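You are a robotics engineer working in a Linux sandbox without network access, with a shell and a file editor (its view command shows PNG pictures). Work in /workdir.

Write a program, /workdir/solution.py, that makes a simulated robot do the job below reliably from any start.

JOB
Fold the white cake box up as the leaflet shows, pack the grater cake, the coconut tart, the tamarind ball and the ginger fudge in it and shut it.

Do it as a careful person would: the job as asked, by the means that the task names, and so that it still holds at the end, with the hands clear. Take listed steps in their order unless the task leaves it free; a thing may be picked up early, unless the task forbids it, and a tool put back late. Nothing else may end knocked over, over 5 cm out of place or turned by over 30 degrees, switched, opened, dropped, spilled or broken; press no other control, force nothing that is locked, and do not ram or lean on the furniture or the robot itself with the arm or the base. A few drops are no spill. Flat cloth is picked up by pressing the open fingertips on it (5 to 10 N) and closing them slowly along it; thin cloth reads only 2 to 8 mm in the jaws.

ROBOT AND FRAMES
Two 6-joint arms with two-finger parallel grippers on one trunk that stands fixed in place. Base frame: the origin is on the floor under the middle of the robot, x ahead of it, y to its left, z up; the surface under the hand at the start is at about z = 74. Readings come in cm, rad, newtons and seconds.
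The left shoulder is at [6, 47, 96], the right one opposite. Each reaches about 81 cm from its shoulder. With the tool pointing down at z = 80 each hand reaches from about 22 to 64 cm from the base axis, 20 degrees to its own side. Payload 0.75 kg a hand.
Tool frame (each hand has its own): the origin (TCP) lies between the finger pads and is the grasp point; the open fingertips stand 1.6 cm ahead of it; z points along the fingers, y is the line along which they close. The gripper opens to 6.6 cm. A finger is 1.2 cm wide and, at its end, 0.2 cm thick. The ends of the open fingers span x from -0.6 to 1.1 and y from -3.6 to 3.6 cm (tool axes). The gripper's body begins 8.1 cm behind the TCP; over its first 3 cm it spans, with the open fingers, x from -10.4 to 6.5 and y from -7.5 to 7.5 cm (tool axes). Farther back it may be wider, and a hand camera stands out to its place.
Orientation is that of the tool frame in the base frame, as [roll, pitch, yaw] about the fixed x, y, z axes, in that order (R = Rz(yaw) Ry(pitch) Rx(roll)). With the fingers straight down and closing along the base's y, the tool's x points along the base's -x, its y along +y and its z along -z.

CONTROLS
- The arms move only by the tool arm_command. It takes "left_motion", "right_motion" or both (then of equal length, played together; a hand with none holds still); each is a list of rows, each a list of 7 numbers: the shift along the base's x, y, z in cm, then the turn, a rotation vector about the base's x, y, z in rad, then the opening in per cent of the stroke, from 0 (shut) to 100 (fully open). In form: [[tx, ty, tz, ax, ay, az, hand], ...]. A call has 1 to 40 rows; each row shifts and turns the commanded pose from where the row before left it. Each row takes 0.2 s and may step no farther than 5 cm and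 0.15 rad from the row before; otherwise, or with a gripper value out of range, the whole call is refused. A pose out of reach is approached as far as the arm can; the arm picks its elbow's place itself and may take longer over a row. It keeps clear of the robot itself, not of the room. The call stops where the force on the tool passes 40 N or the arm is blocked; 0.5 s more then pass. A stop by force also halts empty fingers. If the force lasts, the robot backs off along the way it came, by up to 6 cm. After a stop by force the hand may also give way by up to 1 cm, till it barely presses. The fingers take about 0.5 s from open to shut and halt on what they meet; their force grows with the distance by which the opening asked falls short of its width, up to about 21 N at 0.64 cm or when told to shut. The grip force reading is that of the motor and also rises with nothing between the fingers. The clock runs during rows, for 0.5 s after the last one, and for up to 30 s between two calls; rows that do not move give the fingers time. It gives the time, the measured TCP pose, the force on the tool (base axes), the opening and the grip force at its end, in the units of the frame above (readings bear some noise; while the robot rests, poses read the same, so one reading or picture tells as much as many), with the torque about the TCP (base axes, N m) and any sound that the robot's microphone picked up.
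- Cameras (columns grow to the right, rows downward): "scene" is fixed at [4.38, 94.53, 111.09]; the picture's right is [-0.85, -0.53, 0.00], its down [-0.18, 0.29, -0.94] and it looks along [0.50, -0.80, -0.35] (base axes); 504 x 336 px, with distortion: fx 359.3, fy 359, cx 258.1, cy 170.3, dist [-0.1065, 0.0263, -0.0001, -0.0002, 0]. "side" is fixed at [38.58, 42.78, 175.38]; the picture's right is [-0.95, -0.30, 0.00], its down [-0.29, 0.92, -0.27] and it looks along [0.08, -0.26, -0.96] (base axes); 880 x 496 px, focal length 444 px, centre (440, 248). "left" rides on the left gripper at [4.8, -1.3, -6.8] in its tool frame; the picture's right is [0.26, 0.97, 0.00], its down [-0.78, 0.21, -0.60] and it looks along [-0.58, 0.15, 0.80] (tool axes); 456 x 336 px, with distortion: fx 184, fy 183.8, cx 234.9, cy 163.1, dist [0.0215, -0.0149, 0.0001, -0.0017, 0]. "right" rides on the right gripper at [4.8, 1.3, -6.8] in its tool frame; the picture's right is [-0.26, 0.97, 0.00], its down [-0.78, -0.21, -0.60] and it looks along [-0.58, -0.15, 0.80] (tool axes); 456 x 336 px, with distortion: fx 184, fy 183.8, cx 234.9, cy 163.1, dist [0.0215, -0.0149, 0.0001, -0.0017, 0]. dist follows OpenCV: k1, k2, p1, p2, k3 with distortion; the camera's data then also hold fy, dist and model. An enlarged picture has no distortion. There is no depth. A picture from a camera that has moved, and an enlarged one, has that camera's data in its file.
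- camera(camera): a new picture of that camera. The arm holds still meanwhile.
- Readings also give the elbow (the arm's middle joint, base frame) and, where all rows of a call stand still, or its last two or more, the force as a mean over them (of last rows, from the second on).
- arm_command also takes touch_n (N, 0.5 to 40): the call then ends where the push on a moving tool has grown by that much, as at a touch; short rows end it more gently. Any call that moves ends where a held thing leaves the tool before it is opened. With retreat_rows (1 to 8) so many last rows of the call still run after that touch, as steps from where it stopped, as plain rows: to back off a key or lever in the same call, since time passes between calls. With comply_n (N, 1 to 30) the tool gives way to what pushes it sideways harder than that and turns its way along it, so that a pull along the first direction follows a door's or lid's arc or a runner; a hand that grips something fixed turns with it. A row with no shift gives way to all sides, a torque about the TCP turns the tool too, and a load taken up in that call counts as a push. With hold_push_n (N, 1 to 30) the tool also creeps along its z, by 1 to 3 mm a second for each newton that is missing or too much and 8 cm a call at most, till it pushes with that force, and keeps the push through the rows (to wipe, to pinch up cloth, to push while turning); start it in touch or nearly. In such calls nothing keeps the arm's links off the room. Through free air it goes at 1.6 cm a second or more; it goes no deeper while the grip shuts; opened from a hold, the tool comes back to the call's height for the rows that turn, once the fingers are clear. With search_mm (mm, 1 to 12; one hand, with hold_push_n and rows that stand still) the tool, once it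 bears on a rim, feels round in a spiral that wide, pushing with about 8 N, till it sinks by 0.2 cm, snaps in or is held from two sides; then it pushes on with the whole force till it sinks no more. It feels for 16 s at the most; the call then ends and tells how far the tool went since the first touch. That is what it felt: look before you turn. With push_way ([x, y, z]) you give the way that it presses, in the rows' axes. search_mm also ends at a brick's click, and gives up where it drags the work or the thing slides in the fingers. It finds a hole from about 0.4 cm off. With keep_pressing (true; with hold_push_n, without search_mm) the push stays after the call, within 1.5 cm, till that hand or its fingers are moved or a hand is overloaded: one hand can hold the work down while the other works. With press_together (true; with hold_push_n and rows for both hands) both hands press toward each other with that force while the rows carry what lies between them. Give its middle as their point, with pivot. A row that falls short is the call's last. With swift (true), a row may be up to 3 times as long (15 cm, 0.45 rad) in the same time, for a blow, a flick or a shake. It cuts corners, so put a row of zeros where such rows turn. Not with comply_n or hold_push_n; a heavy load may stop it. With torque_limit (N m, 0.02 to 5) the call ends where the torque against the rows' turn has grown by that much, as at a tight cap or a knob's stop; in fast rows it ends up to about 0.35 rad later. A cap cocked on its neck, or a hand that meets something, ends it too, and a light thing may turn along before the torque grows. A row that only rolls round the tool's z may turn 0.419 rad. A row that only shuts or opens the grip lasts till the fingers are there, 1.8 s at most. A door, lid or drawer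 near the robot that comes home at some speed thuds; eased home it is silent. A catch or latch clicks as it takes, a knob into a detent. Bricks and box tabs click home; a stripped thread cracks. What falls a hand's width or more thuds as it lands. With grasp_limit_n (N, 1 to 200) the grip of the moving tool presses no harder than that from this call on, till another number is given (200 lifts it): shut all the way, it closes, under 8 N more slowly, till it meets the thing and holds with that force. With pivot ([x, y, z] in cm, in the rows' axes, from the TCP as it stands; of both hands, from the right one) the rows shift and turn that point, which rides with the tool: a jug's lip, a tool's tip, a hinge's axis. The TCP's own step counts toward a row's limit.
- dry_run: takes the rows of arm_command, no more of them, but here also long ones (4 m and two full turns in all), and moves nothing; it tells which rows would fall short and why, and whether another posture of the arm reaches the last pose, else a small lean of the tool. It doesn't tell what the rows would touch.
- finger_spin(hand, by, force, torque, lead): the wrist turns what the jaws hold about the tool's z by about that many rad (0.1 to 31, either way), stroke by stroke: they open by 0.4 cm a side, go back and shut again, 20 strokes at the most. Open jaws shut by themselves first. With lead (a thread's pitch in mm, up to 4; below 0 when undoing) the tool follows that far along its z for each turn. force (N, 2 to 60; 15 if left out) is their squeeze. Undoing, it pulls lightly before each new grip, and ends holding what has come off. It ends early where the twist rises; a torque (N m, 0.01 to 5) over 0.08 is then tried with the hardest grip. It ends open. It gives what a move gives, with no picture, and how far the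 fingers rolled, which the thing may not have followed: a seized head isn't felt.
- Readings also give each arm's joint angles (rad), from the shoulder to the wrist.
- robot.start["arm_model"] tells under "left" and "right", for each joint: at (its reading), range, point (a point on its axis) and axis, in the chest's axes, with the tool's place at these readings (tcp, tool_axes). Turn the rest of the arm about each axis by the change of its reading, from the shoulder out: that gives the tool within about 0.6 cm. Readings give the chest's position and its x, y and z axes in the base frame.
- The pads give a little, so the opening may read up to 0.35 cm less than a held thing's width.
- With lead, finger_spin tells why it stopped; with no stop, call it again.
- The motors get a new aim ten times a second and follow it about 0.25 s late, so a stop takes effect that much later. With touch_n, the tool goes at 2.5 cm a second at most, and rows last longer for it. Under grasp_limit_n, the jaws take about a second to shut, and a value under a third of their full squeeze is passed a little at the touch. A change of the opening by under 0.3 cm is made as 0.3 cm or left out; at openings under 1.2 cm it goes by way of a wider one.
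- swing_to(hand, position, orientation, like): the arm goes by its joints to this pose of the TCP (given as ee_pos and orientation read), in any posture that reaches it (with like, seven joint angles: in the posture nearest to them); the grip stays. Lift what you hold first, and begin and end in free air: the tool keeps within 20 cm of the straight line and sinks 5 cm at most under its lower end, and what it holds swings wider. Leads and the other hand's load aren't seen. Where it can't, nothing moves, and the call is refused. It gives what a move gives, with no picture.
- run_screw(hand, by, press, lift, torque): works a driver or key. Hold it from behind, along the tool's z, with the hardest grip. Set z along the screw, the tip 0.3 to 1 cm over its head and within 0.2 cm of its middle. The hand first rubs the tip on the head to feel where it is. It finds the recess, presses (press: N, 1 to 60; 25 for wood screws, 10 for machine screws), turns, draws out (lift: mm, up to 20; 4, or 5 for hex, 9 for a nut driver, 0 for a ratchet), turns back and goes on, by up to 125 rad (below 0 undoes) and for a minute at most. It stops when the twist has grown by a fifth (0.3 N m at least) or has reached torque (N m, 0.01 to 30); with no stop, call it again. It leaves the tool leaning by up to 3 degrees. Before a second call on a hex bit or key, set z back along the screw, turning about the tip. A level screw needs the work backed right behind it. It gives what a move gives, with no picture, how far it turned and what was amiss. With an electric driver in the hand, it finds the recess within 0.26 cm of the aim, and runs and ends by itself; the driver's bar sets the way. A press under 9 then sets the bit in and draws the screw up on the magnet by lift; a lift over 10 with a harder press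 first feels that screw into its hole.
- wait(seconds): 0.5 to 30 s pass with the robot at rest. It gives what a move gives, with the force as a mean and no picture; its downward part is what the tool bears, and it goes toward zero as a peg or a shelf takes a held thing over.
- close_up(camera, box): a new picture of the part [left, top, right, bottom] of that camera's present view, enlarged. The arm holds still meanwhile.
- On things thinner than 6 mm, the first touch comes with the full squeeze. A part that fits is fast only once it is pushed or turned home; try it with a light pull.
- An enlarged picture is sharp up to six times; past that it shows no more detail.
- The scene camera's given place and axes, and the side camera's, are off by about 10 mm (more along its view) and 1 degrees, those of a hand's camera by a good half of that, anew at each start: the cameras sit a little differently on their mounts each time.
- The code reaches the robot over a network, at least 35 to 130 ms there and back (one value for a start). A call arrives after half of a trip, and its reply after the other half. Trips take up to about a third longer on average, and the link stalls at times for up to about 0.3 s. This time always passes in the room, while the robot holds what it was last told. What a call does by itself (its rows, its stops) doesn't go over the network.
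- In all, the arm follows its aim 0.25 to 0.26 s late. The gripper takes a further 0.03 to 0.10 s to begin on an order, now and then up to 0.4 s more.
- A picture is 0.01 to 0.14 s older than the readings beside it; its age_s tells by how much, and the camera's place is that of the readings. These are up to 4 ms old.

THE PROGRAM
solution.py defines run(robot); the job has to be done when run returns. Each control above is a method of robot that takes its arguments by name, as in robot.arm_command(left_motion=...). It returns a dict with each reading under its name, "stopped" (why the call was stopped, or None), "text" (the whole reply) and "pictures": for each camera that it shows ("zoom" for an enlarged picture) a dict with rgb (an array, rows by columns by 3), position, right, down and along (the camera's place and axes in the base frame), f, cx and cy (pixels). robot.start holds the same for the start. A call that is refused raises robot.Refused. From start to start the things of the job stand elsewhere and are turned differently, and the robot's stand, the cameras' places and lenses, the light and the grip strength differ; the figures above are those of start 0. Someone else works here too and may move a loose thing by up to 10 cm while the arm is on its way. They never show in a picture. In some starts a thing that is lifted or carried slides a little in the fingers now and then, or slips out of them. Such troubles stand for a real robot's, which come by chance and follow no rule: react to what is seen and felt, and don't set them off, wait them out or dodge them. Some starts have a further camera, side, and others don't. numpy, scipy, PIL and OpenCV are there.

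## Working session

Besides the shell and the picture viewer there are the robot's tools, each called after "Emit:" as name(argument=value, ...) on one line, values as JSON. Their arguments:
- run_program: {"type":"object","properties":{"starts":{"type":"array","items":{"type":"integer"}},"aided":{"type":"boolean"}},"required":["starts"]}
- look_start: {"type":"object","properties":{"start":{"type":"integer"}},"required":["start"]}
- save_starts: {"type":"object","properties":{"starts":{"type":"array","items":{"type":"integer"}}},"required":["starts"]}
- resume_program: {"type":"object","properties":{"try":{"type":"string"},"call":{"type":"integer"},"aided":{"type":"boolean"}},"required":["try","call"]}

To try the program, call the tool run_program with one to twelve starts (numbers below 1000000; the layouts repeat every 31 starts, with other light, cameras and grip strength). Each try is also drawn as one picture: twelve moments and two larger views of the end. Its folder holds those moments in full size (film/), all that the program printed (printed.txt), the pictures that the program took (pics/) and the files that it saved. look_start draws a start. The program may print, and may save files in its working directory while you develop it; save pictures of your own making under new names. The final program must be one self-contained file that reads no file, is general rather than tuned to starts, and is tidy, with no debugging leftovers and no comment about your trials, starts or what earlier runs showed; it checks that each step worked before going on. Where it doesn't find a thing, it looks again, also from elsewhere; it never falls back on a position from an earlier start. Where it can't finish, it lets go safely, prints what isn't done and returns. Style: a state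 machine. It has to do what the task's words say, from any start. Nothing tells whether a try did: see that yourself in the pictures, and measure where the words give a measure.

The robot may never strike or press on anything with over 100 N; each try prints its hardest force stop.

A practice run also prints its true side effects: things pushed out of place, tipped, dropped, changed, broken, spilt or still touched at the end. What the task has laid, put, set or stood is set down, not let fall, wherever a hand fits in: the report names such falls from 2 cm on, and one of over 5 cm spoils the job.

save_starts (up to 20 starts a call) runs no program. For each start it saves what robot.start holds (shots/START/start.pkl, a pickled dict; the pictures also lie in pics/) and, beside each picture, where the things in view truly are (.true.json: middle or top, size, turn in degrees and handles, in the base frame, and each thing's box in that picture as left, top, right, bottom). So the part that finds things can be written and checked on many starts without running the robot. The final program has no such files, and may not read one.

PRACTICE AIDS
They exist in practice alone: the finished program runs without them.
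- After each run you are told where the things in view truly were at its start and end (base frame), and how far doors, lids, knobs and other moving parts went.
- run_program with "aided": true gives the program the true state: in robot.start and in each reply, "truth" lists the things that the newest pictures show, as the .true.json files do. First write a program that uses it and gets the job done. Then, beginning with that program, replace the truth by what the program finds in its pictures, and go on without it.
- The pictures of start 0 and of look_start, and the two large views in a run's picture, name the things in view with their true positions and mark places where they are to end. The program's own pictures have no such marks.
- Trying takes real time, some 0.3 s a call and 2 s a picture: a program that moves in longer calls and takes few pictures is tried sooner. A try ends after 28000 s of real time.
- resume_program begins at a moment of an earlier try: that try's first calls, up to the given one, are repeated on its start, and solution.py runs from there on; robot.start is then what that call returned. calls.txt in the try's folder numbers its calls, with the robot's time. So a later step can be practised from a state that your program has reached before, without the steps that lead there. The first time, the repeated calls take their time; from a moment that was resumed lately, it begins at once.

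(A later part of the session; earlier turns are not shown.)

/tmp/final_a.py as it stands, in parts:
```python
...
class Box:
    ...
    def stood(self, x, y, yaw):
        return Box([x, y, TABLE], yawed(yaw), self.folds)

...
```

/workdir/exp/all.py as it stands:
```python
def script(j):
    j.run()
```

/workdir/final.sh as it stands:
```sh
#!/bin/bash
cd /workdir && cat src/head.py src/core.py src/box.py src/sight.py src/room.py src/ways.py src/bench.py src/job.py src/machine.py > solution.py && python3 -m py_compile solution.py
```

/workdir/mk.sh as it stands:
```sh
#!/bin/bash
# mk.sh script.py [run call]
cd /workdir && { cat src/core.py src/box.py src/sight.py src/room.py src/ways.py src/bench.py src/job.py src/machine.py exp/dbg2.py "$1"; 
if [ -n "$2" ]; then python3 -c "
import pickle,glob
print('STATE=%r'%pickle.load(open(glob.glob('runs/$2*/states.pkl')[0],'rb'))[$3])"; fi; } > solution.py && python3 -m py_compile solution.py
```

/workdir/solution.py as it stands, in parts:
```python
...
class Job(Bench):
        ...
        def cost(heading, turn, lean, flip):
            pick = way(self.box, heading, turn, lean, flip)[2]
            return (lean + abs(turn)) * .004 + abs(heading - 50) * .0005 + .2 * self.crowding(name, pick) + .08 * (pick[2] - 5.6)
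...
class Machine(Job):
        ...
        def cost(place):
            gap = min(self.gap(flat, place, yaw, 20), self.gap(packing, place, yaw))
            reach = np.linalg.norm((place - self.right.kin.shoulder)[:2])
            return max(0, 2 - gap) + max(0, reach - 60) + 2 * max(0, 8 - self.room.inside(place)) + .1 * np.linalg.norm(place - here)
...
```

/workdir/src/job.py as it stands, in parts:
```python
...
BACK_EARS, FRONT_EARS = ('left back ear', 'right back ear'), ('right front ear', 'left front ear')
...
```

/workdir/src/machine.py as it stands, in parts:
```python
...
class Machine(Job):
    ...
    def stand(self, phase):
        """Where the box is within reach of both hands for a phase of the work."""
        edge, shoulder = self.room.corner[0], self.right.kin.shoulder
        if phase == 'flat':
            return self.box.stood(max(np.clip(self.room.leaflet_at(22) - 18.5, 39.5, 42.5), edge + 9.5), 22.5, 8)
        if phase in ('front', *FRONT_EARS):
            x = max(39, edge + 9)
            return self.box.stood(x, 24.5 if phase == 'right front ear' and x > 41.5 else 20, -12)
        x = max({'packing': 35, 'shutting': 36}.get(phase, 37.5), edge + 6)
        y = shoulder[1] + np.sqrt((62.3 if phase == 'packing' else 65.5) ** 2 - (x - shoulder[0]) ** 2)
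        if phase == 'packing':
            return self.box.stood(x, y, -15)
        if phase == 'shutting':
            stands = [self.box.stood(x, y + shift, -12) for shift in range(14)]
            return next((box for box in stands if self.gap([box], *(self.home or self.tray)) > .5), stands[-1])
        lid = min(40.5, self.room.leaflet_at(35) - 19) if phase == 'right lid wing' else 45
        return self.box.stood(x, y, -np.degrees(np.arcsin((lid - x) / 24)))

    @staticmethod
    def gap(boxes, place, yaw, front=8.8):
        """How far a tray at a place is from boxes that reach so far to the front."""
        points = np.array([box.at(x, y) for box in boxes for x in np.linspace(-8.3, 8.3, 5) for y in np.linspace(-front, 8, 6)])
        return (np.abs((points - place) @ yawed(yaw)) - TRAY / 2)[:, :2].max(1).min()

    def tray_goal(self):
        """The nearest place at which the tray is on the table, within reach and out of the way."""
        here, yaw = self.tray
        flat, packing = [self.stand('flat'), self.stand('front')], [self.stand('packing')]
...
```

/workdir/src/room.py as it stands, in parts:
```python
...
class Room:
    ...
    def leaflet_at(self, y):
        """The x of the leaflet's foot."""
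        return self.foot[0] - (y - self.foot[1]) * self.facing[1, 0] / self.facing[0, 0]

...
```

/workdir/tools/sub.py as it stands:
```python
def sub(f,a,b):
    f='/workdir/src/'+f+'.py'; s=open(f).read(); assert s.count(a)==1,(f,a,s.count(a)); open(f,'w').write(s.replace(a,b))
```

```bash
cd /workdir; python3 - <<'E'
s=open('src/machine.py').read()
a=s.index("        edge, shoulder = self.room.corner[0]"); b=s.index("    @staticmethod\n    def gap")
s=s[:a]+'''        edge, shoulder = self.room.corner[0], self.right.kin.shoulder

        def at_reach(x, reach, yaw, shift=0):
            return self.box.stood(x, shoulder[1] + np.sqrt(reach ** 2 - (x - shoulder[0]) ** 2) + shift, yaw)
        if phase == 'flat':
            return self.box.stood(max(np.clip(self.room.leaflet_at(22) - 18.5, 39.5, 42.5), edge + 9.5), 22.5, 8)
        if phase in ('front', *FRONT_EARS):
            x = max(39, edge + 9)
            return self.box.stood(x, 24.5 if phase == 'right front ear' and x > 41.5 else 20, -12)
        if phase == 'packing':
            return at_reach(max(35, edge + 6), 62.3, -15)
        if phase == 'shutting':
            track = np.linspace(self.tray[0], (self.home or self.tray)[0], 4)
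            stands = [at_reach(max(36, edge + inside), 65.5, -12, shift) for inside in (10, 8, 6) for shift in range(14)]
            return next((box for box in stands if all(self.gap([box], place, self.tray[1]) > .5 for place in track)), stands[-1])
        x, lid = max(37.5, edge + 6), min(40.5, self.room.leaflet_at(35) - 19) if phase == 'right lid wing' else 45
        return at_reach(x, 65.5, -np.degrees(np.arcsin((lid - x) / 24)))

'''+s[b:]
open('src/machine.py','w').write(s)
E
./mk.sh exp/all.py 213_start1010 246
```

```text
(no output)
```

Emit:
resume_program(try="213_start1010", call=246, aided=true)

```text
start 1010: the program ran to its end; ended at 1049 s after 477 calls; force stops 0; side effects: none; picture: runs/214_start1010/film.png
truly, at the start (base frame, cm): white cake box middle [52.9, 35.3, 74.1], turned -8.0 degrees; grater cake middle [52.9, 2.2, 75.5], turned -160.0 degrees; white cake box inside top [53.0, 35.5, 74.3], turned -8.0 degrees; coconut tart middle [45.2, 0.1, 75.4], turned -164.0 degrees; tamarind ball middle [55.2, -5.8, 75.7], turned -164.0 degrees; ginger fudge middle [47.5, -8.0, 75.4], turned -84.0 degrees; white cake box left side middle [42.4, 36.8, 74.1], turned to 0.0 degrees (shut 90.0, open 0.0); cooling tray middle [50.2, -2.9, 74.6], turned -164.0 degrees; white cake box left front ear middle [40.8, 25.7, 74.1], turned to -0.0 degrees (shut 90.0, open 0.0); white cake box left back ear middle [44.0, 47.8, 74.1], turned to 0.0 degrees (shut 90.0, open 0.0); white cake box front wall middle [51.4, 24.3, 74.1], turned to -0.0 degrees (shut 90.0, open 0.0); white cake box wall top middle [51.0, 21.6, 74.1], turned to -0.0 degrees (shut 90.0, open 0.0); white cake box back wall middle [54.5, 46.4, 74.1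], turned to -0.0 degrees (shut 90.0, open 0.0); white cake box inner wall middle [50.6, 18.8, 74.1], turned to 0.0 degrees (shut 90.0, open 0.0); white cake box right side middle [63.4, 33.8, 74.1], turned to 0.0 degrees (shut 90.0, open 0.0); white cake box right front ear middle [61.8, 22.7, 74.1], turned to -0.0 degrees (shut 90.0, open 0.0)
truly, at the end (base frame, cm): white cake box middle [43.9, 19.6, 74.1], turned -11.0 degrees; white cake box inside top [43.9, 19.8, 74.3], turned -11.0 degrees; white cake box left back ear middle [40.2, 28.8, 76.6], turned to 89.4 degrees (shut 90.0, open 0.0); white cake box back wall middle [45.6, 28.2, 76.6], turned to 87.6 degrees (shut 90.0, open 0.0); white cake box left lid wing middle [36.8, 21.4, 76.8], turned to 102.2 degrees (shut 90.0, open 0.0); white cake box left side middle [35.9, 21.1, 76.6], turned to 89.9 degrees (shut 90.0, open 0.0); white cake box lid middle [44.0, 20.3, 78.7], turned to 94.7 degrees (shut 90.0, open 0.0); cooling tray middle [49.4, -2.5, 74.6], turned -164.0 degrees; white cake box wall top middle [42.3, 11.4, 79.1], turned to 88.0 degrees (shut 90.0, open 0.0); white cake box right lid wing middle [51.2, 18.7, 76.8], turned to 101.6 degrees (shut 90.0, open 0.0); white cake box right side middle [51.9, 18.1, 76.6], turned to 89.7 degrees (shut 90.0, open 0.0); white cake box lid flap middle [42.5, 12.2, 76.4], turned to 85.0 degrees (shut 90.0, open 0.0); white cake box inner wall middle [42.4, 11.8, 76.7], turned to 91.1 degrees (shut 90.0, open 0.0); white cake box front wall middle [42.2, 11.1, 76.6], turned to 89.4 degrees (shut 90.0, open 0.0); cracked valve middle [42.0, -53.0, 75.0], turned -90.0 degrees
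truly, parts that move: white cake box left side turns from 90 (shut) to 0 (open) degrees: 0 at the start, 0 to 160.2 on the way, 89.9 at the end; white cake box left front ear turns from 90 (shut) to 0 (open) degrees: -0 at the start, -70 to 157.3 on the way, 89.6 at the end; white cake box left back ear turns from 90 (shut) to 0 (open) degrees: 0 at the start, -70.4 to 157.3 on the way, 89.4 at the end; white cake box front wall turns from 90 (shut) to 0 (open) degrees: -0 at the start, -8.3 to 90.9 on the way, 89.4 at the end; white cake box wall top turns from 90 (shut) to 0 (open) degrees: -0 at the start, -6.4 to 97.4 on the way, 88 at the end; white cake box back wall turns from 90 (shut) to 0 (open) degrees: -0 at the start, -2.7 to 90.5 on the way, 87.6 at the end; white cake box inner wall turns from 90 (shut) to 0 (open) degrees: 0 at the start, -12.5 to 108.8 on the way, 91.1 at the end; white cake box right side turns from 90 (shut) to 0 (open) degrees: 0 at the start, 0 to 147.7 on the way, 89.7 at the end
```

```bash
cd /workdir; grep -v "^      see\|width" runs/214_start1010/out.txt | awk '/^[0-9]/{printf "\n%s %s %s %s|",$1,$2,$3,$4; next} /^      [lr] /{gsub(/ /,""); printf " %s",$0; next} /^   [0-9]+ 0\./{match($0,/\([^)]*\)/); p=substr($0,RSTART,RLENGTH); if(p!=q) printf " %s",p; q=p; next} {printf " <<%s>>",substr($0,1,90)}' | cut -c1-260
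```

```text
246 carry t354 | (45.2 22.6 7) l[3,0,0]m0.58 (44.1 24.6 -12)
259 turn_front_ear right front| r[64,38,1]m0.22 (44.5 25.2 -12) l[15,0,1]m0.17 (44.6 25.3 -12)
289 carry t418 | (44.3 24.9 -11) l[3,0,0]m0.59 (44.0 19.8 -12)
304 turn_front_ear left front| (44.1 19.9 -12) r[73,38,0]m0.17 (44.2 20.2 -11) l[0,0,0]m0.50 (44.5 20.6 -12)
334 lift_front t480 | (44.4 20.4 -13) l[-29,10,1]m0.42 (44.6 20.2 -13) r[0,0]m0.12 (44.6 20.3 -13)
359 roll_front t515 | l[-10,0]m0.26 (45.7 22.5 -12) <<  ! 380 heard: click, click>> (45.7 22.6 -13)
384 seat_front t564 | l[-103,0,0]m0.53 (46.0 22.3 -13)
396 carry t580 | l[3,0,0]m0.59 (41.1 8.2 -0)
411 raise_wing right lid| (41.0 8.3 -0) r[57,28,1]m0.27 (41.4 8.6 -0) l[24,30,30,0]m0.30 (40.9 8.8 9)
443 raise_wing right lid| (41.0 8.9 9) l[24,-10,-10,1]m0.39 (41.0 8.9 11)
467 carry t697 | (40.7 8.5 11) l[3,0,0]m0.61 (41.1 8.4 -10)
481 raise_wing left lid| r[57,28,1]m0.27 (41.4 8.8 -10) l[24,10,10,0]m0.35 (41.8 9.0 -12)
514 raise_flap lid flap| (41.9 9.0 -12) l[0,0,0,1]m0.54
533 raise_back t788 | l[0,1]m0.38 (41.9 9.0 -13) (41.6 8.5 -13)
552 carry t807 | (41.5 8.4 -13) l[3,0,0]m0.58 (41.3 4.7 -15)
566 pack grater cake| r[50,0,26,1]m0.14
585 pack coconut tart| r[50,0,10,1]m0.26
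605 pack tamarind ball| r[50,0,26,1]m0.24 (41.3 4.8 -15)
623 pack ginger fudge| r[80,0,26,0]m0.21 (41.3 4.7 -15)
642 check_packing t935 |
647 carry t940 | l[3,0,0]m0.58 (43.0 18.9 -11)
662 shut t959 | (43.0 19.0 -11) r[0,48,0]m0.24 (43.1 19.2 -11) l[0,0]m0.37 (43.1 19.3 -11) (43.1 19.0 -11) (43.3 19.2 -11) (43.3 19.6 -11)
703 move_tray t1016 | <<      tray [ 35. -21.] [ 56.6 -13.8] 17 true ([57.3, -14.0], -164.0)>> r[33,20,1]m0.24 <<      tray [ 35. -21.] [48.8 -2.4] 16 true ([49.4, -2.5], -164.0)>> <<The box is folded, packed and shut.>> <<END 723>>
```

```bash
cd /workdir; awk '$1>=420 && $1<=443' runs/214_start1010/trace.txt | cut -c1-110; echo; awk '$1>=419 && $1<=435' runs/211_start135/trace.txt | grep " l " | cut -c1-110
```

```text
420 2r r w0.00 (0.2 -2.0 1.4) F -9 -14 3
421 8rP r w0.00 (0.5 -1.6 0.5) F -8 -12 14
422 34r l w6.59 (14.0 21.9 7.1) (8.2 20.8 10.0) F 3 -1 4
426 0.89 0.3s (41.4 8.6 -0) d[-0.6 -0.   0. ] -0
427 2r l w6.59 (14.7 21.9 7.9) (8.8 20.8 10.6) F 19 -5 -3
428 3r l w6.59 (12.2 24.1 3.4) (6.2 23.0 6.0) F 17 -4 -4
429 2r l w6.59 (11.4 23.8 3.1) (5.4 22.8 5.6) F 16 -3 -5
430 12r l w0.72 (8.7 22.4 6.8) F 3 1 -6
431 10r l w0.61 (7.8 23.9 2.8) F 13 -1 -5
432 6rP l w0.79 (7.0 23.9 2.3) F -3 5 15
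433 14r l w6.06 (8.4 24.1 2.5) (2.7 24.0 0.3) F 14 2 4
434 5rP l w6.11 (8.4 24.1 2.6) (2.8 24.0 0.3) F 4 5 11
435 9rP l w3.04 (5.6 24.0 2.1) (3.1 23.9 0.4) F 12 2 13
436 10rP l w2.61 (5.3 24.0 1.7) (3.0 24.0 0.4) F 3 1 9
437 11rP l w2.25 (4.8 24.1 0.6) (2.6 24.1 0.3) F 2 0 16
439 12r l w4.00 (6.9 23.8 7.9) (2.9 24.0 8.1) F -1 -1 -6
443 0.88 1.6s (40.9 8.8 9) d[-0.7  0.   0.1] -0 bwall=2/? lid=5/? Rwing=58/57
443 raise_wing right lid wing t653

419 2r l w6.60 (14.8 21.9 7.9) (8.8 20.8 10.6) F 1 0 -4
420 4r l w6.60 (12.1 23.9 3.0) (6.1 22.9 5.6) F 18 -1 -4
421 2r l w6.60 (11.5 24.0 3.0) (5.6 23.0 5.6) F 16 -1 -4
422 12r l w0.24 (8.7 22.6 6.6) F -1 1 -6
423 10r l w0.20 (7.8 24.0 2.7) F 14 1 -6
424 6rP l w0.20 (6.9 24.0 2.0) F 4 2 1
425 14r l w6.15 (8.4 24.0 2.7) (2.7 24.0 0.5) F 12 3 -3
426 5rP l w6.26 (8.7 24.0 2.8) (2.9 23.9 0.5) F -4 3 14
427 9rP l w3.37 (6.2 24.0 2.4) (3.4 24.0 0.5) F 12 0 12
428 10rP l w2.96 (5.6 24.1 2.0) (3.1 24.1 0.4) F 3 1 11
429 11rP l w2.14 (4.6 24.0 0.7) (2.5 24.0 0.4) F 5 1 17
431 12r l w3.94 (7.1 23.7 8.1) (3.1 23.9 8.4) F -1 0 -6
```

```bash
cd /workdir; grep -n '.\{137,\}' src/*.py; grep -n -i "#" src/*.py | grep -v -- "-----"
```

```text
src/job.py:112:        self.expect(self.box.level(), slide=.6, turn=2, folds={'lid': (10, 5), 'front wall': (5, 5), 'wall top': (11, 8), 'inner wall': (18, 10)})
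src/job.py:131:        self.expect(ramp, slide=1, turn=2, folds={'lid': (16, 5), 'back wall': (0, 4), 'wall top': (6, 5), 'inner wall': (21, 5)}, bend=3)
src/job.py:224:        variants = {(along, sway, flip): abs(along - 3) * .01 + abs(sway) * .003 for along in (3, 0) for sway, flip in swayed(SWAYS[:5])}
src/machine.py:53:        """Worthwhile draws (spot, whereto): an end straight to its place or, if the blank lies far askew, a swing by an ear or an end."""
src/machine.py:82:            plans = sorted(((.6 * spent + cost(box), box, first) for spent, box, first in ahead), key=lambda plan: plan[0])[:14] or plans
src/ways.py:168:    return way + [cut.at((.2, z), lean, opening, OUTER, 5) for z, lean, opening in ((3.7, 22, 3.6), (3.4, 14, 3), (2.9, 4, 2.6), (2.2, 0, 3), (1, 0, 3))]
src/job.py:10:# How the front and the lid may stand after a step: name -> (angle, doubt)
src/room.py:75:# name: (corners of its solid, log of red over green and of green over blue)
```

```bash
cd /workdir; python3 - <<'E'
exec(open('/workdir/tools/sub.py').read())
sub('job',"turn=2, folds={'lid': (10, 5), 'front wall'","turn=2,\n                    folds={'lid': (10, 5), 'front wall'")
sub('job',"slide=1, turn=2, folds={'lid': (16, 5), 'back wall': (0, 4), 'wall top': (6, 5), 'inner wall': (21, 5)}, bend=3)","slide=1, turn=2, bend=3,\n                    folds={'lid': (16, 5), 'back wall': (0, 4), 'wall top': (6, 5), 'inner wall': (21, 5)})")
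sub('job',"abs(sway) * .003 for along in (3, 0)","abs(sway) * .003\n                    for along in (3, 0)")
sub('machine',"an end straight to its place or, if the blank lies far askew, a swing by an ear or an end.","an end straight to its place, or a swing of a blank that lies far askew.")
sub('machine',"            plans = sorted(((.6 * spent + cost(box), box, first) for spent, box, first in ahead), key=lambda plan: plan[0])[:14] or plans","            costed = [(.6 * spent + cost(box), box, first) for spent, box, first in ahead]\n            plans = sorted(costed, key=lambda plan: plan[0])[:14] or plans")
sub('ways',"for z, lean, opening in ((3.7, 22, 3.6)","for z, lean, opening in\n                  ((3.7, 22, 3.6)")
E
./final.sh; cp solution.py /tmp/final_b.py; grep -c "truth\|pickle\|open(" solution.py; grep -n "print(" solution.py | cut -c1-120
```

```text
0
1743:                print('The %s was set down in the box, but shows neither there nor elsewhere.' % name)
1976:            print('%s: %s' % (' '.join([state.__name__] + names), setback))
1990:            print('Gave up at %s: %s.' % (step[0].__name__, ', '.join(text for text, met in goals.items() if not me
1992:            print('The box is folded, packed and shut.')
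```

Emit:
run_program(starts=[1012,1013,1014,1015,1017,1019,1021,1023,1024,1028,1030,1038])

```text
start 1012: the program ran to its end; ended at 1074 s after 724 calls; force stops 0; side effects: none; picture: runs/215_start1012/film.png
truly, at the start (base frame, cm): white cake box middle [46.2, 29.8, 74.1], turned -17.0 degrees; grater cake middle [48.1, -5.2, 75.5], turned -138.0 degrees; white cake box inside top [46.3, 29.9, 74.3], turned -17.0 degrees; coconut tart middle [41.9, -10.1, 75.4], turned -142.0 degrees; tamarind ball middle [53.4, -11.7, 75.7], turned -142.0 degrees; ginger fudge middle [47.1, -16.7, 75.4], turned -62.0 degrees; white cake box left front ear middle [32.8, 22.2, 74.1], turned to -0.0 degrees (shut 90.0, open 0.0); white cake box front wall middle [42.9, 19.2, 74.1], turned to -0.0 degrees (shut 90.0, open 0.0); white cake box wall top middle [42.1, 16.5, 74.1], turned to -0.0 degrees (shut 90.0, open 0.0); white cake box left side middle [36.1, 32.9, 74.1], turned to 0.0 degrees (shut 90.0, open 0.0); white cake box inner wall middle [41.3, 13.9, 74.1], turned to 0.0 degrees (shut 90.0, open 0.0); cooling tray middle [47.6, -10.9, 74.6], turned -142.0 degrees; white cake box right front ear middle [53.0, 15.9, 74.1], turned to -0.0 degrees (shut 90.0, open 0.0); white cake box left back ear middle [39.4, 43.5, 74.1], turned to 0.0 degrees (shut 90.0, open 0.0); white cake box right side middle [56.4, 26.6, 74.1], turned to 0.0 degrees (shut 90.0, open 0.0); white cake box back wall middle [49.5, 40.4, 74.1], turned to -0.0 degrees (shut 90.0, open 0.0)
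truly, at the end (base frame, cm): white cake box middle [36.0, 12.0, 74.1], turned -13.0 degrees; white cake box inside top [36.1, 12.2, 74.3], turned -13.0 degrees; white cake box left back ear middle [32.6, 21.4, 76.6], turned to 89.5 degrees (shut 90.0, open 0.0); cooling tray middle [47.9, -9.9, 74.6], turned -141.0 degrees; white cake box back wall middle [37.9, 20.6, 76.6], turned to 87.6 degrees (shut 90.0, open 0.0); white cake box wall top middle [34.2, 3.9, 79.1], turned to 88.4 degrees (shut 90.0, open 0.0); white cake box front wall middle [34.1, 3.6, 76.6], turned to 89.4 degrees (shut 90.0, open 0.0); white cake box inner wall middle [34.3, 4.3, 76.7], turned to 90.7 degrees (shut 90.0, open 0.0); white cake box lid flap middle [34.4, 4.7, 76.4], turned to 85.0 degrees (shut 90.0, open 0.0); white cake box lid middle [36.2, 12.7, 78.7], turned to 94.7 degrees (shut 90.0, open 0.0); white cake box left lid wing middle [29.0, 14.1, 76.8], turned to 102.2 degrees (shut 90.0, open 0.0); white cake box left side middle [28.1, 13.8, 76.6], turned to 89.6 degrees (shut 90.0, open 0.0); white cake box right lid wing middle [43.3, 10.9, 76.8], turned to 101.7 degrees (shut 90.0, open 0.0); white cake box right side middle [44.0, 10.2, 76.6], turned to 89.7 degrees (shut 90.0, open 0.0); leaflet middle [75.1, 27.2, 87.3], turned -109.0 degrees
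truly, parts that move: white cake box left front ear turns from 90 (shut) to 0 (open) degrees: -0 at the start, -38.8 to 156 on the way, 89.6 at the end; white cake box front wall turns from 90 (shut) to 0 (open) degrees: -0 at the start, -3.4 to 91 on the way, 89.4 at the end; white cake box wall top turns from 90 (shut) to 0 (open) degrees: -0 at the start, -5.2 to 97.4 on the way, 88.4 at the end; white cake box left side turns from 90 (shut) to 0 (open) degrees: 0 at the start, 0 to 150.9 on the way, 89.6 at the end; white cake box inner wall turns from 90 (shut) to 0 (open) degrees: 0 at the start, -12.6 to 108.7 on the way, 90.7 at the end; white cake box right front ear turns from 90 (shut) to 0 (open) degrees: -0 at the start, -27.9 to 157.2 on the way, 89.6 at the end; white cake box left back ear turns from 90 (shut) to 0 (open) degrees: 0 at the start, -39.3 to 158 on the way, 89.5 at the end; white cake box right side turns from 90 (shut) to 0 (open) degrees: 0 at the start, 0 to 148.4 on the way, 89.7 at the end
The box is folded, packed and shut.

start 1013: the program ran to its end; ended at 1030 s after 698 calls; force stops 0; side effects: none; picture: runs/215_start1013/film.png
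truly, at the start (base frame, cm): white cake box middle [47.7, 34.2, 74.1], turned -22.0 degrees; grater cake middle [44.4, -1.4, 75.5], turned -16.0 degrees; white cake box inside top [47.8, 34.4, 74.3], turned -22.0 degrees; coconut tart middle [51.9, -4.1, 75.4], turned -20.0 degrees; tamarind ball middle [47.2, 6.5, 75.7], turned -20.0 degrees; ginger fudge middle [54.8, 3.8, 75.4], turned 60.0 degrees; cooling tray middle [49.6, 1.2, 74.6], turned -20.0 degrees; white cake box left side middle [37.9, 38.3, 74.1], turned to 0.0 degrees (shut 90.0, open 0.0); white cake box inner wall middle [41.4, 18.8, 74.1], turned to 0.0 degrees (shut 90.0, open 0.0); white cake box back wall middle [51.9, 44.5, 74.1], turned to -0.0 degrees (shut 90.0, open 0.0); white cake box left back ear middle [42.1, 48.5, 74.1], turned to 0.0 degrees (shut 90.0, open 0.0); white cake box front wall middle [43.5, 23.9, 74.1], turned to -0.0 degrees (shut 90.0, open 0.0); white cake box wall top middle [42.4, 21.4, 74.1], turned to -0.0 degrees (shut 90.0, open 0.0); white cake box right side middle [57.5, 30.2, 74.1], turned to 0.0 degrees (shut 90.0, open 0.0); white cake box left front ear middle [33.6, 27.9, 74.1], turned to -0.0 degrees (shut 90.0, open 0.0); white cake box right back ear middle [61.7, 40.4, 74.1], turned to 0.0 degrees (shut 90.0, open 0.0)
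truly, at the end (base frame, cm): white cake box middle [36.1, 21.0, 74.1], turned -11.0 degrees; white cake box inside top [36.1, 21.1, 74.3], turned -11.0 degrees; white cake box left back ear middle [32.4, 30.2, 76.6], turned to 89.6 degrees (shut 90.0, open 0.0); white cake box back wall middle [37.8, 29.6, 76.6], turned to 87.6 degrees (shut 90.0, open 0.0); white cake box lid middle [36.2, 21.7, 78.7], turned to 94.7 degrees (shut 90.0, open 0.0); white cake box left lid wing middle [29.0, 22.9, 76.8], turned to 102.0 degrees (shut 90.0, open 0.0); white cake box left side middle [28.1, 22.6, 76.6], turned to 89.6 degrees (shut 90.0, open 0.0); white cake box right lid wing middle [43.3, 20.0, 76.8], turned to 102.1 degrees (shut 90.0, open 0.0); white cake box right side middle [44.1, 19.4, 76.6], turned to 89.8 degrees (shut 90.0, open 0.0); white cake box wall top middle [34.4, 12.8, 79.1], turned to 86.1 degrees (shut 90.0, open 0.0); white cake box lid flap middle [34.6, 13.6, 76.4], turned to 85.0 degrees (shut 90.0, open 0.0); white cake box inner wall middle [34.5, 13.2, 76.7], turned to 93.1 degrees (shut 90.0, open 0.0); white cake box front wall middle [34.3, 12.5, 76.6], turned to 89.4 degrees (shut 90.0, open 0.0); cooling tray middle [49.0, 1.1, 74.6], turned -20.0 degrees
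truly, parts that move: white cake box left side turns from 90 (shut) to 0 (open) degrees: 0 at the start, 0 to 155.3 on the way, 89.6 at the end; white cake box inner wall turns from 90 (shut) to 0 (open) degrees: 0 at the start, -12.3 to 107.3 on the way, 93.1 at the end; white cake box back wall turns from 90 (shut) to 0 (open) degrees: -0 at the start, -2.7 to 90.5 on the way, 87.6 at the end; white cake box left back ear turns from 90 (shut) to 0 (open) degrees: 0 at the start, -54.2 to 157.8 on the way, 89.6 at the end; white cake box front wall turns from 90 (shut) to 0 (open) degrees: -0 at the start, -5.3 to 90.8 on the way, 89.4 at the end; white cake box wall top turns from 90 (shut) to 0 (open) degrees: -0 at the start, -4.8 to 97.3 on the way, 86.1 at the end; white cake box right side turns from 90 (shut) to 0 (open) degrees: 0 at the start, 0 to 148.3 on the way, 89.8 at the end; white cake box left front ear turns from 90 (shut) to 0 (open) degrees: -0 at the start, -53.8 to 156.2 on the way, 89.6 at the end
The box is folded, packed and shut.

start 1014: the program ran to its end; ended at 946 s after 648 calls; force stops 0; side effects: none; picture: runs/215_start1014/film.png
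truly, at the start (base frame, cm): white cake box middle [51.6, 23.3, 74.1], turned 17.0 degrees; grater cake middle [52.7, -9.0, 75.5], turned -104.0 degrees; white cake box inside top [51.6, 23.5, 74.3], turned 17.0 degrees; coconut tart middle [50.3, -16.7, 75.4], turned -108.0 degrees; tamarind ball middle [60.7, -11.6, 75.7], turned -108.0 degrees; ginger fudge middle [58.3, -19.2, 75.4], turned -28.0 degrees; white cake box left side middle [41.5, 20.1, 74.1], turned to 0.0 degrees (shut 90.0, open 0.0); white cake box left back ear middle [38.2, 30.7, 74.1], turned to 0.0 degrees (shut 90.0, open 0.0); cooling tray middle [55.5, -14.1, 74.6], turned -108.0 degrees; white cake box left front ear middle [44.9, 9.4, 74.1], turned to -0.0 degrees (shut 90.0, open 0.0); white cake box back wall middle [48.3, 33.9, 74.1], turned to -0.0 degrees (shut 90.0, open 0.0); white cake box left lid wing middle [35.9, 41.5, 74.1], turned to 0.0 degrees (shut 90.0, open 0.0); white cake box front wall middle [55.0, 12.7, 74.1], turned to -0.0 degrees (shut 90.0, open 0.0); white cake box wall top middle [55.8, 10.1, 74.1], turned to -0.0 degrees (shut 90.0, open 0.0); white cake box lid middle [45.1, 44.1, 74.1], turned to 0.0 degrees (shut 90.0, open 0.0); white cake box inner wall middle [56.6, 7.4, 74.1], turned to 0.0 degrees (shut 90.0, open 0.0)
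truly, at the end (base frame, cm): white cake box middle [44.9, 7.8, 74.1], turned -13.0 degrees; grater cake middle [48.3, 8.7, 75.4], turned -103.0 degrees; white cake box inside top [44.9, 8.0, 74.3], turned -13.0 degrees; coconut tart middle [41.4, 5.4, 75.3], turned -81.0 degrees; tamarind ball middle [47.6, 4.1, 75.6], turned -81.0 degrees; ginger fudge middle [42.4, 11.0, 75.3], turned 77.0 degrees; white cake box wall top middle [43.0, -0.3, 79.1], turned to 88.8 degrees (shut 90.0, open 0.0); white cake box front wall middle [42.9, -0.7, 76.6], turned to 89.4 degrees (shut 90.0, open 0.0); white cake box left front ear middle [37.9, 0.9, 76.6], turned to 89.6 degrees (shut 90.0, open 0.0); white cake box inner wall middle [43.0, 0.0, 76.6], turned to 90.3 degrees (shut 90.0, open 0.0); white cake box lid flap middle [43.1, 0.5, 76.4], turned to 85.0 degrees (shut 90.0, open 0.0); white cake box right front ear middle [48.0, -1.5, 76.6], turned to 89.6 degrees (shut 90.0, open 0.0); white cake box left back ear middle [41.5, 17.2, 76.6], turned to 89.4 degrees (shut 90.0, open 0.0); cooling tray middle [56.7, -14.3, 74.6], turned -113.0 degrees; white cake box back wall middle [46.9, 16.3, 76.6], turned to 87.6 degrees (shut 90.0, open 0.0); white cake box lid middle [45.0, 8.5, 78.7], turned to 94.7 degrees (shut 90.0, open 0.0)
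truly, parts that move: white cake box left side turns from 90 (shut) to 0 (open) degrees: 0 at the start, 0 to 149.3 on the way, 89.6 at the end; white cake box left back ear turns from 90 (shut) to 0 (open) degrees: 0 at the start, -32.8 to 156.8 on the way, 89.4 at the end; white cake box left front ear turns from 90 (shut) to 0 (open) degrees: -0 at the start, -32.2 to 159.9 on the way, 89.6 at the end; white cake box back wall turns from 90 (shut) to 0 (open) degrees: -0 at the start, -2.7 to 90.5 on the way, 87.6 at the end; white cake box left lid wing turns from 90 (shut) to 0 (open) degrees: 0 at the start, 0 to 171.7 on the way, 102.2 at the end; white cake box front wall turns from 90 (shut) to 0 (open) degrees: -0 at the start, -6.2 to 90.8 on the way, 89.4 at the end; white cake box wall top turns from 90 (shut) to 0 (open) degrees: -0 at the start, -5.5 to 97.2 on the way, 88.8 at the end; white cake box lid turns from 90 (shut) to 0 (open) degrees: 0 at the start, -7.9 to 94.7 on the way, 94.7 at the end
The box is folded, packed and shut.

start 1015: the program ran to its end; ended at 1076 s after 701 calls; force stops 0; side effects: none; picture: runs/215_start1015/film.png
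truly, at the start (base frame, cm): white cake box middle [39.2, 32.2, 74.1], turned -6.0 degrees; grater cake middle [45.0, 2.1, 75.5], turned -174.0 degrees; white cake box inside top [39.2, 32.3, 74.3], turned -6.0 degrees; coconut tart middle [37.0, 1.8, 75.4], turned -178.0 degrees; tamarind ball middle [45.3, -6.3, 75.7], turned -178.0 degrees; ginger fudge middle [37.3, -6.6, 75.4], turned -98.0 degrees; cooling tray middle [41.2, -2.3, 74.6], turned -178.0 degrees; white cake box left side middle [28.7, 33.3, 74.1], turned to 0.0 degrees (shut 90.0, open 0.0); white cake box front wall middle [38.0, 21.1, 74.1], turned to -0.0 degrees (shut 90.0, open 0.0); white cake box right side middle [49.8, 31.0, 74.1], turned to 0.0 degrees (shut 90.0, open 0.0); white cake box back wall middle [40.4, 43.2, 74.1], turned to -0.0 degrees (shut 90.0, open 0.0); white cake box wall top middle [37.7, 18.3, 74.1], turned to -0.0 degrees (shut 90.0, open 0.0); white cake box left front ear middle [27.4, 22.1, 74.1], turned to -0.0 degrees (shut 90.0, open 0.0); white cake box left back ear middle [29.9, 44.3, 74.1], turned to 0.0 degrees (shut 90.0, open 0.0); white cake box right front ear middle [48.5, 19.8, 74.1], turned to -0.0 degrees (shut 90.0, open 0.0); white cake box right back ear middle [51.0, 42.0, 74.1], turned to 0.0 degrees (shut 90.0, open 0.0)
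truly, at the end (base frame, cm): white cake box middle [36.2, 20.1, 74.1], turned -11.0 degrees; white cake box inside top [36.2, 20.3, 74.3], turned -11.0 degrees; white cake box left back ear middle [32.5, 29.3, 76.6], turned to 89.4 degrees (shut 90.0, open 0.0); white cake box back wall middle [37.9, 28.7, 76.6], turned to 87.6 degrees (shut 90.0, open 0.0); white cake box lid middle [36.3, 20.8, 78.7], turned to 94.7 degrees (shut 90.0, open 0.0); white cake box left lid wing middle [29.1, 22.0, 76.8], turned to 102.0 degrees (shut 90.0, open 0.0); white cake box left side middle [28.2, 21.7, 76.6], turned to 89.9 degrees (shut 90.0, open 0.0); cooling tray middle [42.0, -1.7, 74.6], turned -178.0 degrees; white cake box right lid wing middle [43.4, 19.1, 76.8], turned to 102.2 degrees (shut 90.0, open 0.0); white cake box right side middle [44.2, 18.5, 76.6], turned to 89.8 degrees (shut 90.0, open 0.0); white cake box wall top middle [34.6, 11.9, 79.1], turned to 86.6 degrees (shut 90.0, open 0.0); white cake box lid flap middle [34.7, 12.7, 76.4], turned to 85.0 degrees (shut 90.0, open 0.0); white cake box inner wall middle [34.6, 12.3, 76.7], turned to 92.5 degrees (shut 90.0, open 0.0); white cake box front wall middle [34.5, 11.6, 76.6], turned to 89.4 degrees (shut 90.0, open 0.0); leaflet middle [75.5, 25.6, 87.3], turned -87.0 degrees
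truly, parts that move: white cake box left side turns from 90 (shut) to 0 (open) degrees: 0 at the start, 0 to 160 on the way, 89.9 at the end; white cake box front wall turns from 90 (shut) to 0 (open) degrees: -0 at the start, -4.4 to 91.2 on the way, 89.4 at the end; white cake box right side turns from 90 (shut) to 0 (open) degrees: 0 at the start, 0 to 149.8 on the way, 89.8 at the end; white cake box back wall turns from 90 (shut) to 0 (open) degrees: -0 at the start, -2.7 to 90.5 on the way, 87.6 at the end; white cake box wall top turns from 90 (shut) to 0 (open) degrees: -0 at the start, -10.3 to 97.3 on the way, 86.6 at the end; white cake box left front ear turns from 90 (shut) to 0 (open) degrees: -0 at the start, -69.7 to 157.9 on the way, 89.6 at the end; white cake box left back ear turns from 90 (shut) to 0 (open) degrees: 0 at the start, -70.1 to 157.3 on the way, 89.4 at the end; white cake box right front ear turns from 90 (shut) to 0 (open) degrees: -0 at the start, -33.6 to 157.7 on the way, 89.6 at the end
The box is folded, packed and shut.

start 1017: the program ran to its end; ended at 1034 s after 696 calls; force stops 0; side effects: none; picture: runs/215_start1017/film.png
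truly, at the start (base frame, cm): white cake box middle [36.8, 28.4, 74.1], turned -19.0 degrees; grater cake middle [39.7, -7.8, 75.5], turned -45.0 degrees; white cake box inside top [36.9, 28.6, 74.3], turned -19.0 degrees; coconut tart middle [45.0, -13.9, 75.4], turned -49.0 degrees; tamarind ball middle [46.1, -2.3, 75.7], turned -49.0 degrees; ginger fudge middle [51.3, -8.3, 75.4], turned 31.0 degrees; white cake box right front ear middle [43.1, 14.3, 74.1], turned to -0.0 degrees (shut 90.0, open 0.0); white cake box front wall middle [33.1, 18.0, 74.1], turned to -0.0 degrees (shut 90.0, open 0.0); white cake box wall top middle [32.2, 15.3, 74.1], turned to -0.0 degrees (shut 90.0, open 0.0); white cake box inner wall middle [31.3, 12.7, 74.1], turned to 0.0 degrees (shut 90.0, open 0.0); white cake box right side middle [46.8, 24.9, 74.1], turned to 0.0 degrees (shut 90.0, open 0.0); white cake box left front ear middle [23.1, 21.4, 74.1], turned to -0.0 degrees (shut 90.0, open 0.0); white cake box left side middle [26.8, 32.0, 74.1], turned to 0.0 degrees (shut 90.0, open 0.0); white cake box right back ear middle [50.5, 35.4, 74.1], turned to 0.0 degrees (shut 90.0, open 0.0); white cake box back wall middle [40.5, 38.9, 74.1], turned to -0.0 degrees (shut 90.0, open 0.0); cooling tray middle [45.5, -8.1, 74.6], turned -49.0 degrees
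truly, at the end (base frame, cm): white cake box middle [36.0, 14.2, 74.1], turned -11.0 degrees; white cake box inside top [36.0, 14.4, 74.3], turned -11.0 degrees; white cake box left back ear middle [32.3, 23.4, 76.6], turned to 89.4 degrees (shut 90.0, open 0.0); white cake box back wall middle [37.7, 22.8, 76.6], turned to 87.6 degrees (shut 90.0, open 0.0); cooling tray middle [45.4, -8.0, 74.6], turned -49.0 degrees; white cake box lid middle [36.1, 14.9, 78.7], turned to 94.7 degrees (shut 90.0, open 0.0); white cake box wall top middle [34.3, 6.0, 79.1], turned to 88.6 degrees (shut 90.0, open 0.0); white cake box left lid wing middle [28.9, 16.1, 76.8], turned to 102.1 degrees (shut 90.0, open 0.0); white cake box left side middle [28.0, 15.8, 76.6], turned to 89.6 degrees (shut 90.0, open 0.0); white cake box front wall middle [34.3, 5.7, 76.6], turned to 89.4 degrees (shut 90.0, open 0.0); white cake box inner wall middle [34.4, 6.4, 76.7], turned to 90.6 degrees (shut 90.0, open 0.0); white cake box lid flap middle [34.5, 6.8, 76.4], turned to 85.0 degrees (shut 90.0, open 0.0); white cake box left front ear middle [29.2, 7.1, 76.6], turned to 89.6 degrees (shut 90.0, open 0.0); white cake box right lid wing middle [43.2, 13.2, 76.8], turned to 101.6 degrees (shut 90.0, open 0.0); white cake box right side middle [44.0, 12.6, 76.6], turned to 89.6 degrees (shut 90.0, open 0.0)
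truly, parts that move: white cake box right front ear turns from 90 (shut) to 0 (open) degrees: -0 at the start, -26.1 to 157.6 on the way, 89.6 at the end; white cake box front wall turns from 90 (shut) to 0 (open) degrees: -0 at the start, -4 to 91.4 on the way, 89.4 at the end; white cake box wall top turns from 90 (shut) to 0 (open) degrees: -0 at the start, -6.6 to 97.3 on the way, 88.6 at the end; white cake box inner wall turns from 90 (shut) to 0 (open) degrees: 0 at the start, -9.9 to 109.2 on the way, 90.6 at the end; white cake box right side turns from 90 (shut) to 0 (open) degrees: 0 at the start, 0 to 147.3 on the way, 89.6 at the end; white cake box left front ear turns from 90 (shut) to 0 (open) degrees: -0 at the start, -27.8 to 156.1 on the way, 89.6 at the end; white cake box left side turns from 90 (shut) to 0 (open) degrees: 0 at the start, 0 to 148.3 on the way, 89.6 at the end; white cake box right back ear turns from 90 (shut) to 0 (open) degrees: 0 at the start, -26.5 to 159.7 on the way, 89.4 at the end
The box is folded, packed and shut.

start 1019: the program ran to its end; ended at 1000 s after 678 calls; force stops 0; side effects: none; picture: runs/215_start1019/film.png
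truly, at the start (base frame, cm): white cake box middle [47.6, 32.9, 74.1], turned 6.0 degrees; grater cake middle [52.3, -2.8, 75.5], turned 180.0 degrees; white cake box inside top [47.6, 33.1, 74.3], turned 6.0 degrees; coconut tart middle [44.4, -2.2, 75.4], turned 176.0 degrees; tamarind ball middle [51.7, -11.2, 75.7], turned 176.0 degrees; ginger fudge middle [43.7, -10.6, 75.4], turned -104.0 degrees; cracked valve middle [37.0, -58.0, 75.0], turned -90.0 degrees; new valve middle [45.0, -67.0, 75.0], turned -90.0 degrees; white cake box left front ear middle [38.3, 20.5, 74.1], turned to -0.0 degrees (shut 90.0, open 0.0); white cake box left side middle [37.0, 31.7, 74.1], turned to 0.0 degrees (shut 90.0, open 0.0); pump piston middle [60.0, -75.0, 81.9], turned -90.0 degrees; white cake box wall top middle [49.2, 19.1, 74.1], turned to -0.0 degrees (shut 90.0, open 0.0); white cake box front wall middle [48.8, 21.8, 74.1], turned to -0.0 degrees (shut 90.0, open 0.0); white cake box inner wall middle [49.5, 16.3, 74.1], turned to 0.0 degrees (shut 90.0, open 0.0); pump head plate middle [38.0, -92.0, 74.6], turned -90.0 degrees; white cake box left back ear middle [35.8, 42.7, 74.1], turned to 0.0 degrees (shut 90.0, open 0.0)
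truly, at the end (base frame, cm): white cake box middle [40.5, 15.4, 74.1], turned -10.0 degrees; white cake box inside top [40.5, 15.5, 74.3], turned -10.0 degrees; white cake box back wall middle [42.0, 24.0, 76.6], turned to 87.6 degrees (shut 90.0, open 0.0); cooling tray middle [47.4, -6.4, 74.6], turned 175.0 degrees; white cake box left lid wing middle [33.4, 17.2, 76.8], turned to 101.9 degrees (shut 90.0, open 0.0); white cake box lid middle [40.6, 16.1, 78.7], turned to 94.7 degrees (shut 90.0, open 0.0); white cake box left side middle [32.4, 16.9, 76.6], turned to 89.6 degrees (shut 90.0, open 0.0); white cake box wall top middle [38.9, 7.2, 79.1], turned to 85.7 degrees (shut 90.0, open 0.0); white cake box front wall middle [38.9, 6.8, 76.6], turned to 89.4 degrees (shut 90.0, open 0.0); white cake box inner wall middle [39.0, 7.5, 76.7], turned to 93.4 degrees (shut 90.0, open 0.0); white cake box right lid wing middle [47.7, 14.5, 76.8], turned to 102.1 degrees (shut 90.0, open 0.0); white cake box lid flap middle [39.1, 8.0, 76.4], turned to 85.0 degrees (shut 90.0, open 0.0); white cake box right side middle [48.5, 13.9, 76.6], turned to 89.8 degrees (shut 90.0, open 0.0); leaflet middle [76.3, 39.5, 87.3], turned -92.0 degrees
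truly, parts that move: white cake box left front ear turns from 90 (shut) to 0 (open) degrees: -0 at the start, -58.9 to 155.4 on the way, 89.6 at the end; white cake box left side turns from 90 (shut) to 0 (open) degrees: 0 at the start, 0 to 156.8 on the way, 89.6 at the end; white cake box wall top turns from 90 (shut) to 0 (open) degrees: -0 at the start, -6.7 to 97.6 on the way, 85.7 at the end; white cake box front wall turns from 90 (shut) to 0 (open) degrees: -0 at the start, -6.5 to 90.9 on the way, 89.4 at the end; white cake box inner wall turns from 90 (shut) to 0 (open) degrees: 0 at the start, -12.6 to 109.5 on the way, 93.4 at the end; white cake box left back ear turns from 90 (shut) to 0 (open) degrees: 0 at the start, -59.3 to 157.3 on the way, 89.6 at the end; white cake box right front ear turns from 90 (shut) to 0 (open) degrees: -0 at the start, -28.2 to 156.2 on the way, 89.6 at the end; white cake box back wall turns from 90 (shut) to 0 (open) degrees: -0 at the start, -2.7 to 90.5 on the way, 87.6 at the end
The box is folded, packed and shut.

start 1021: the program ran to its end; ended at 989 s after 670 calls; force stops 0; side effects: none; picture: runs/215_start1021/film.png
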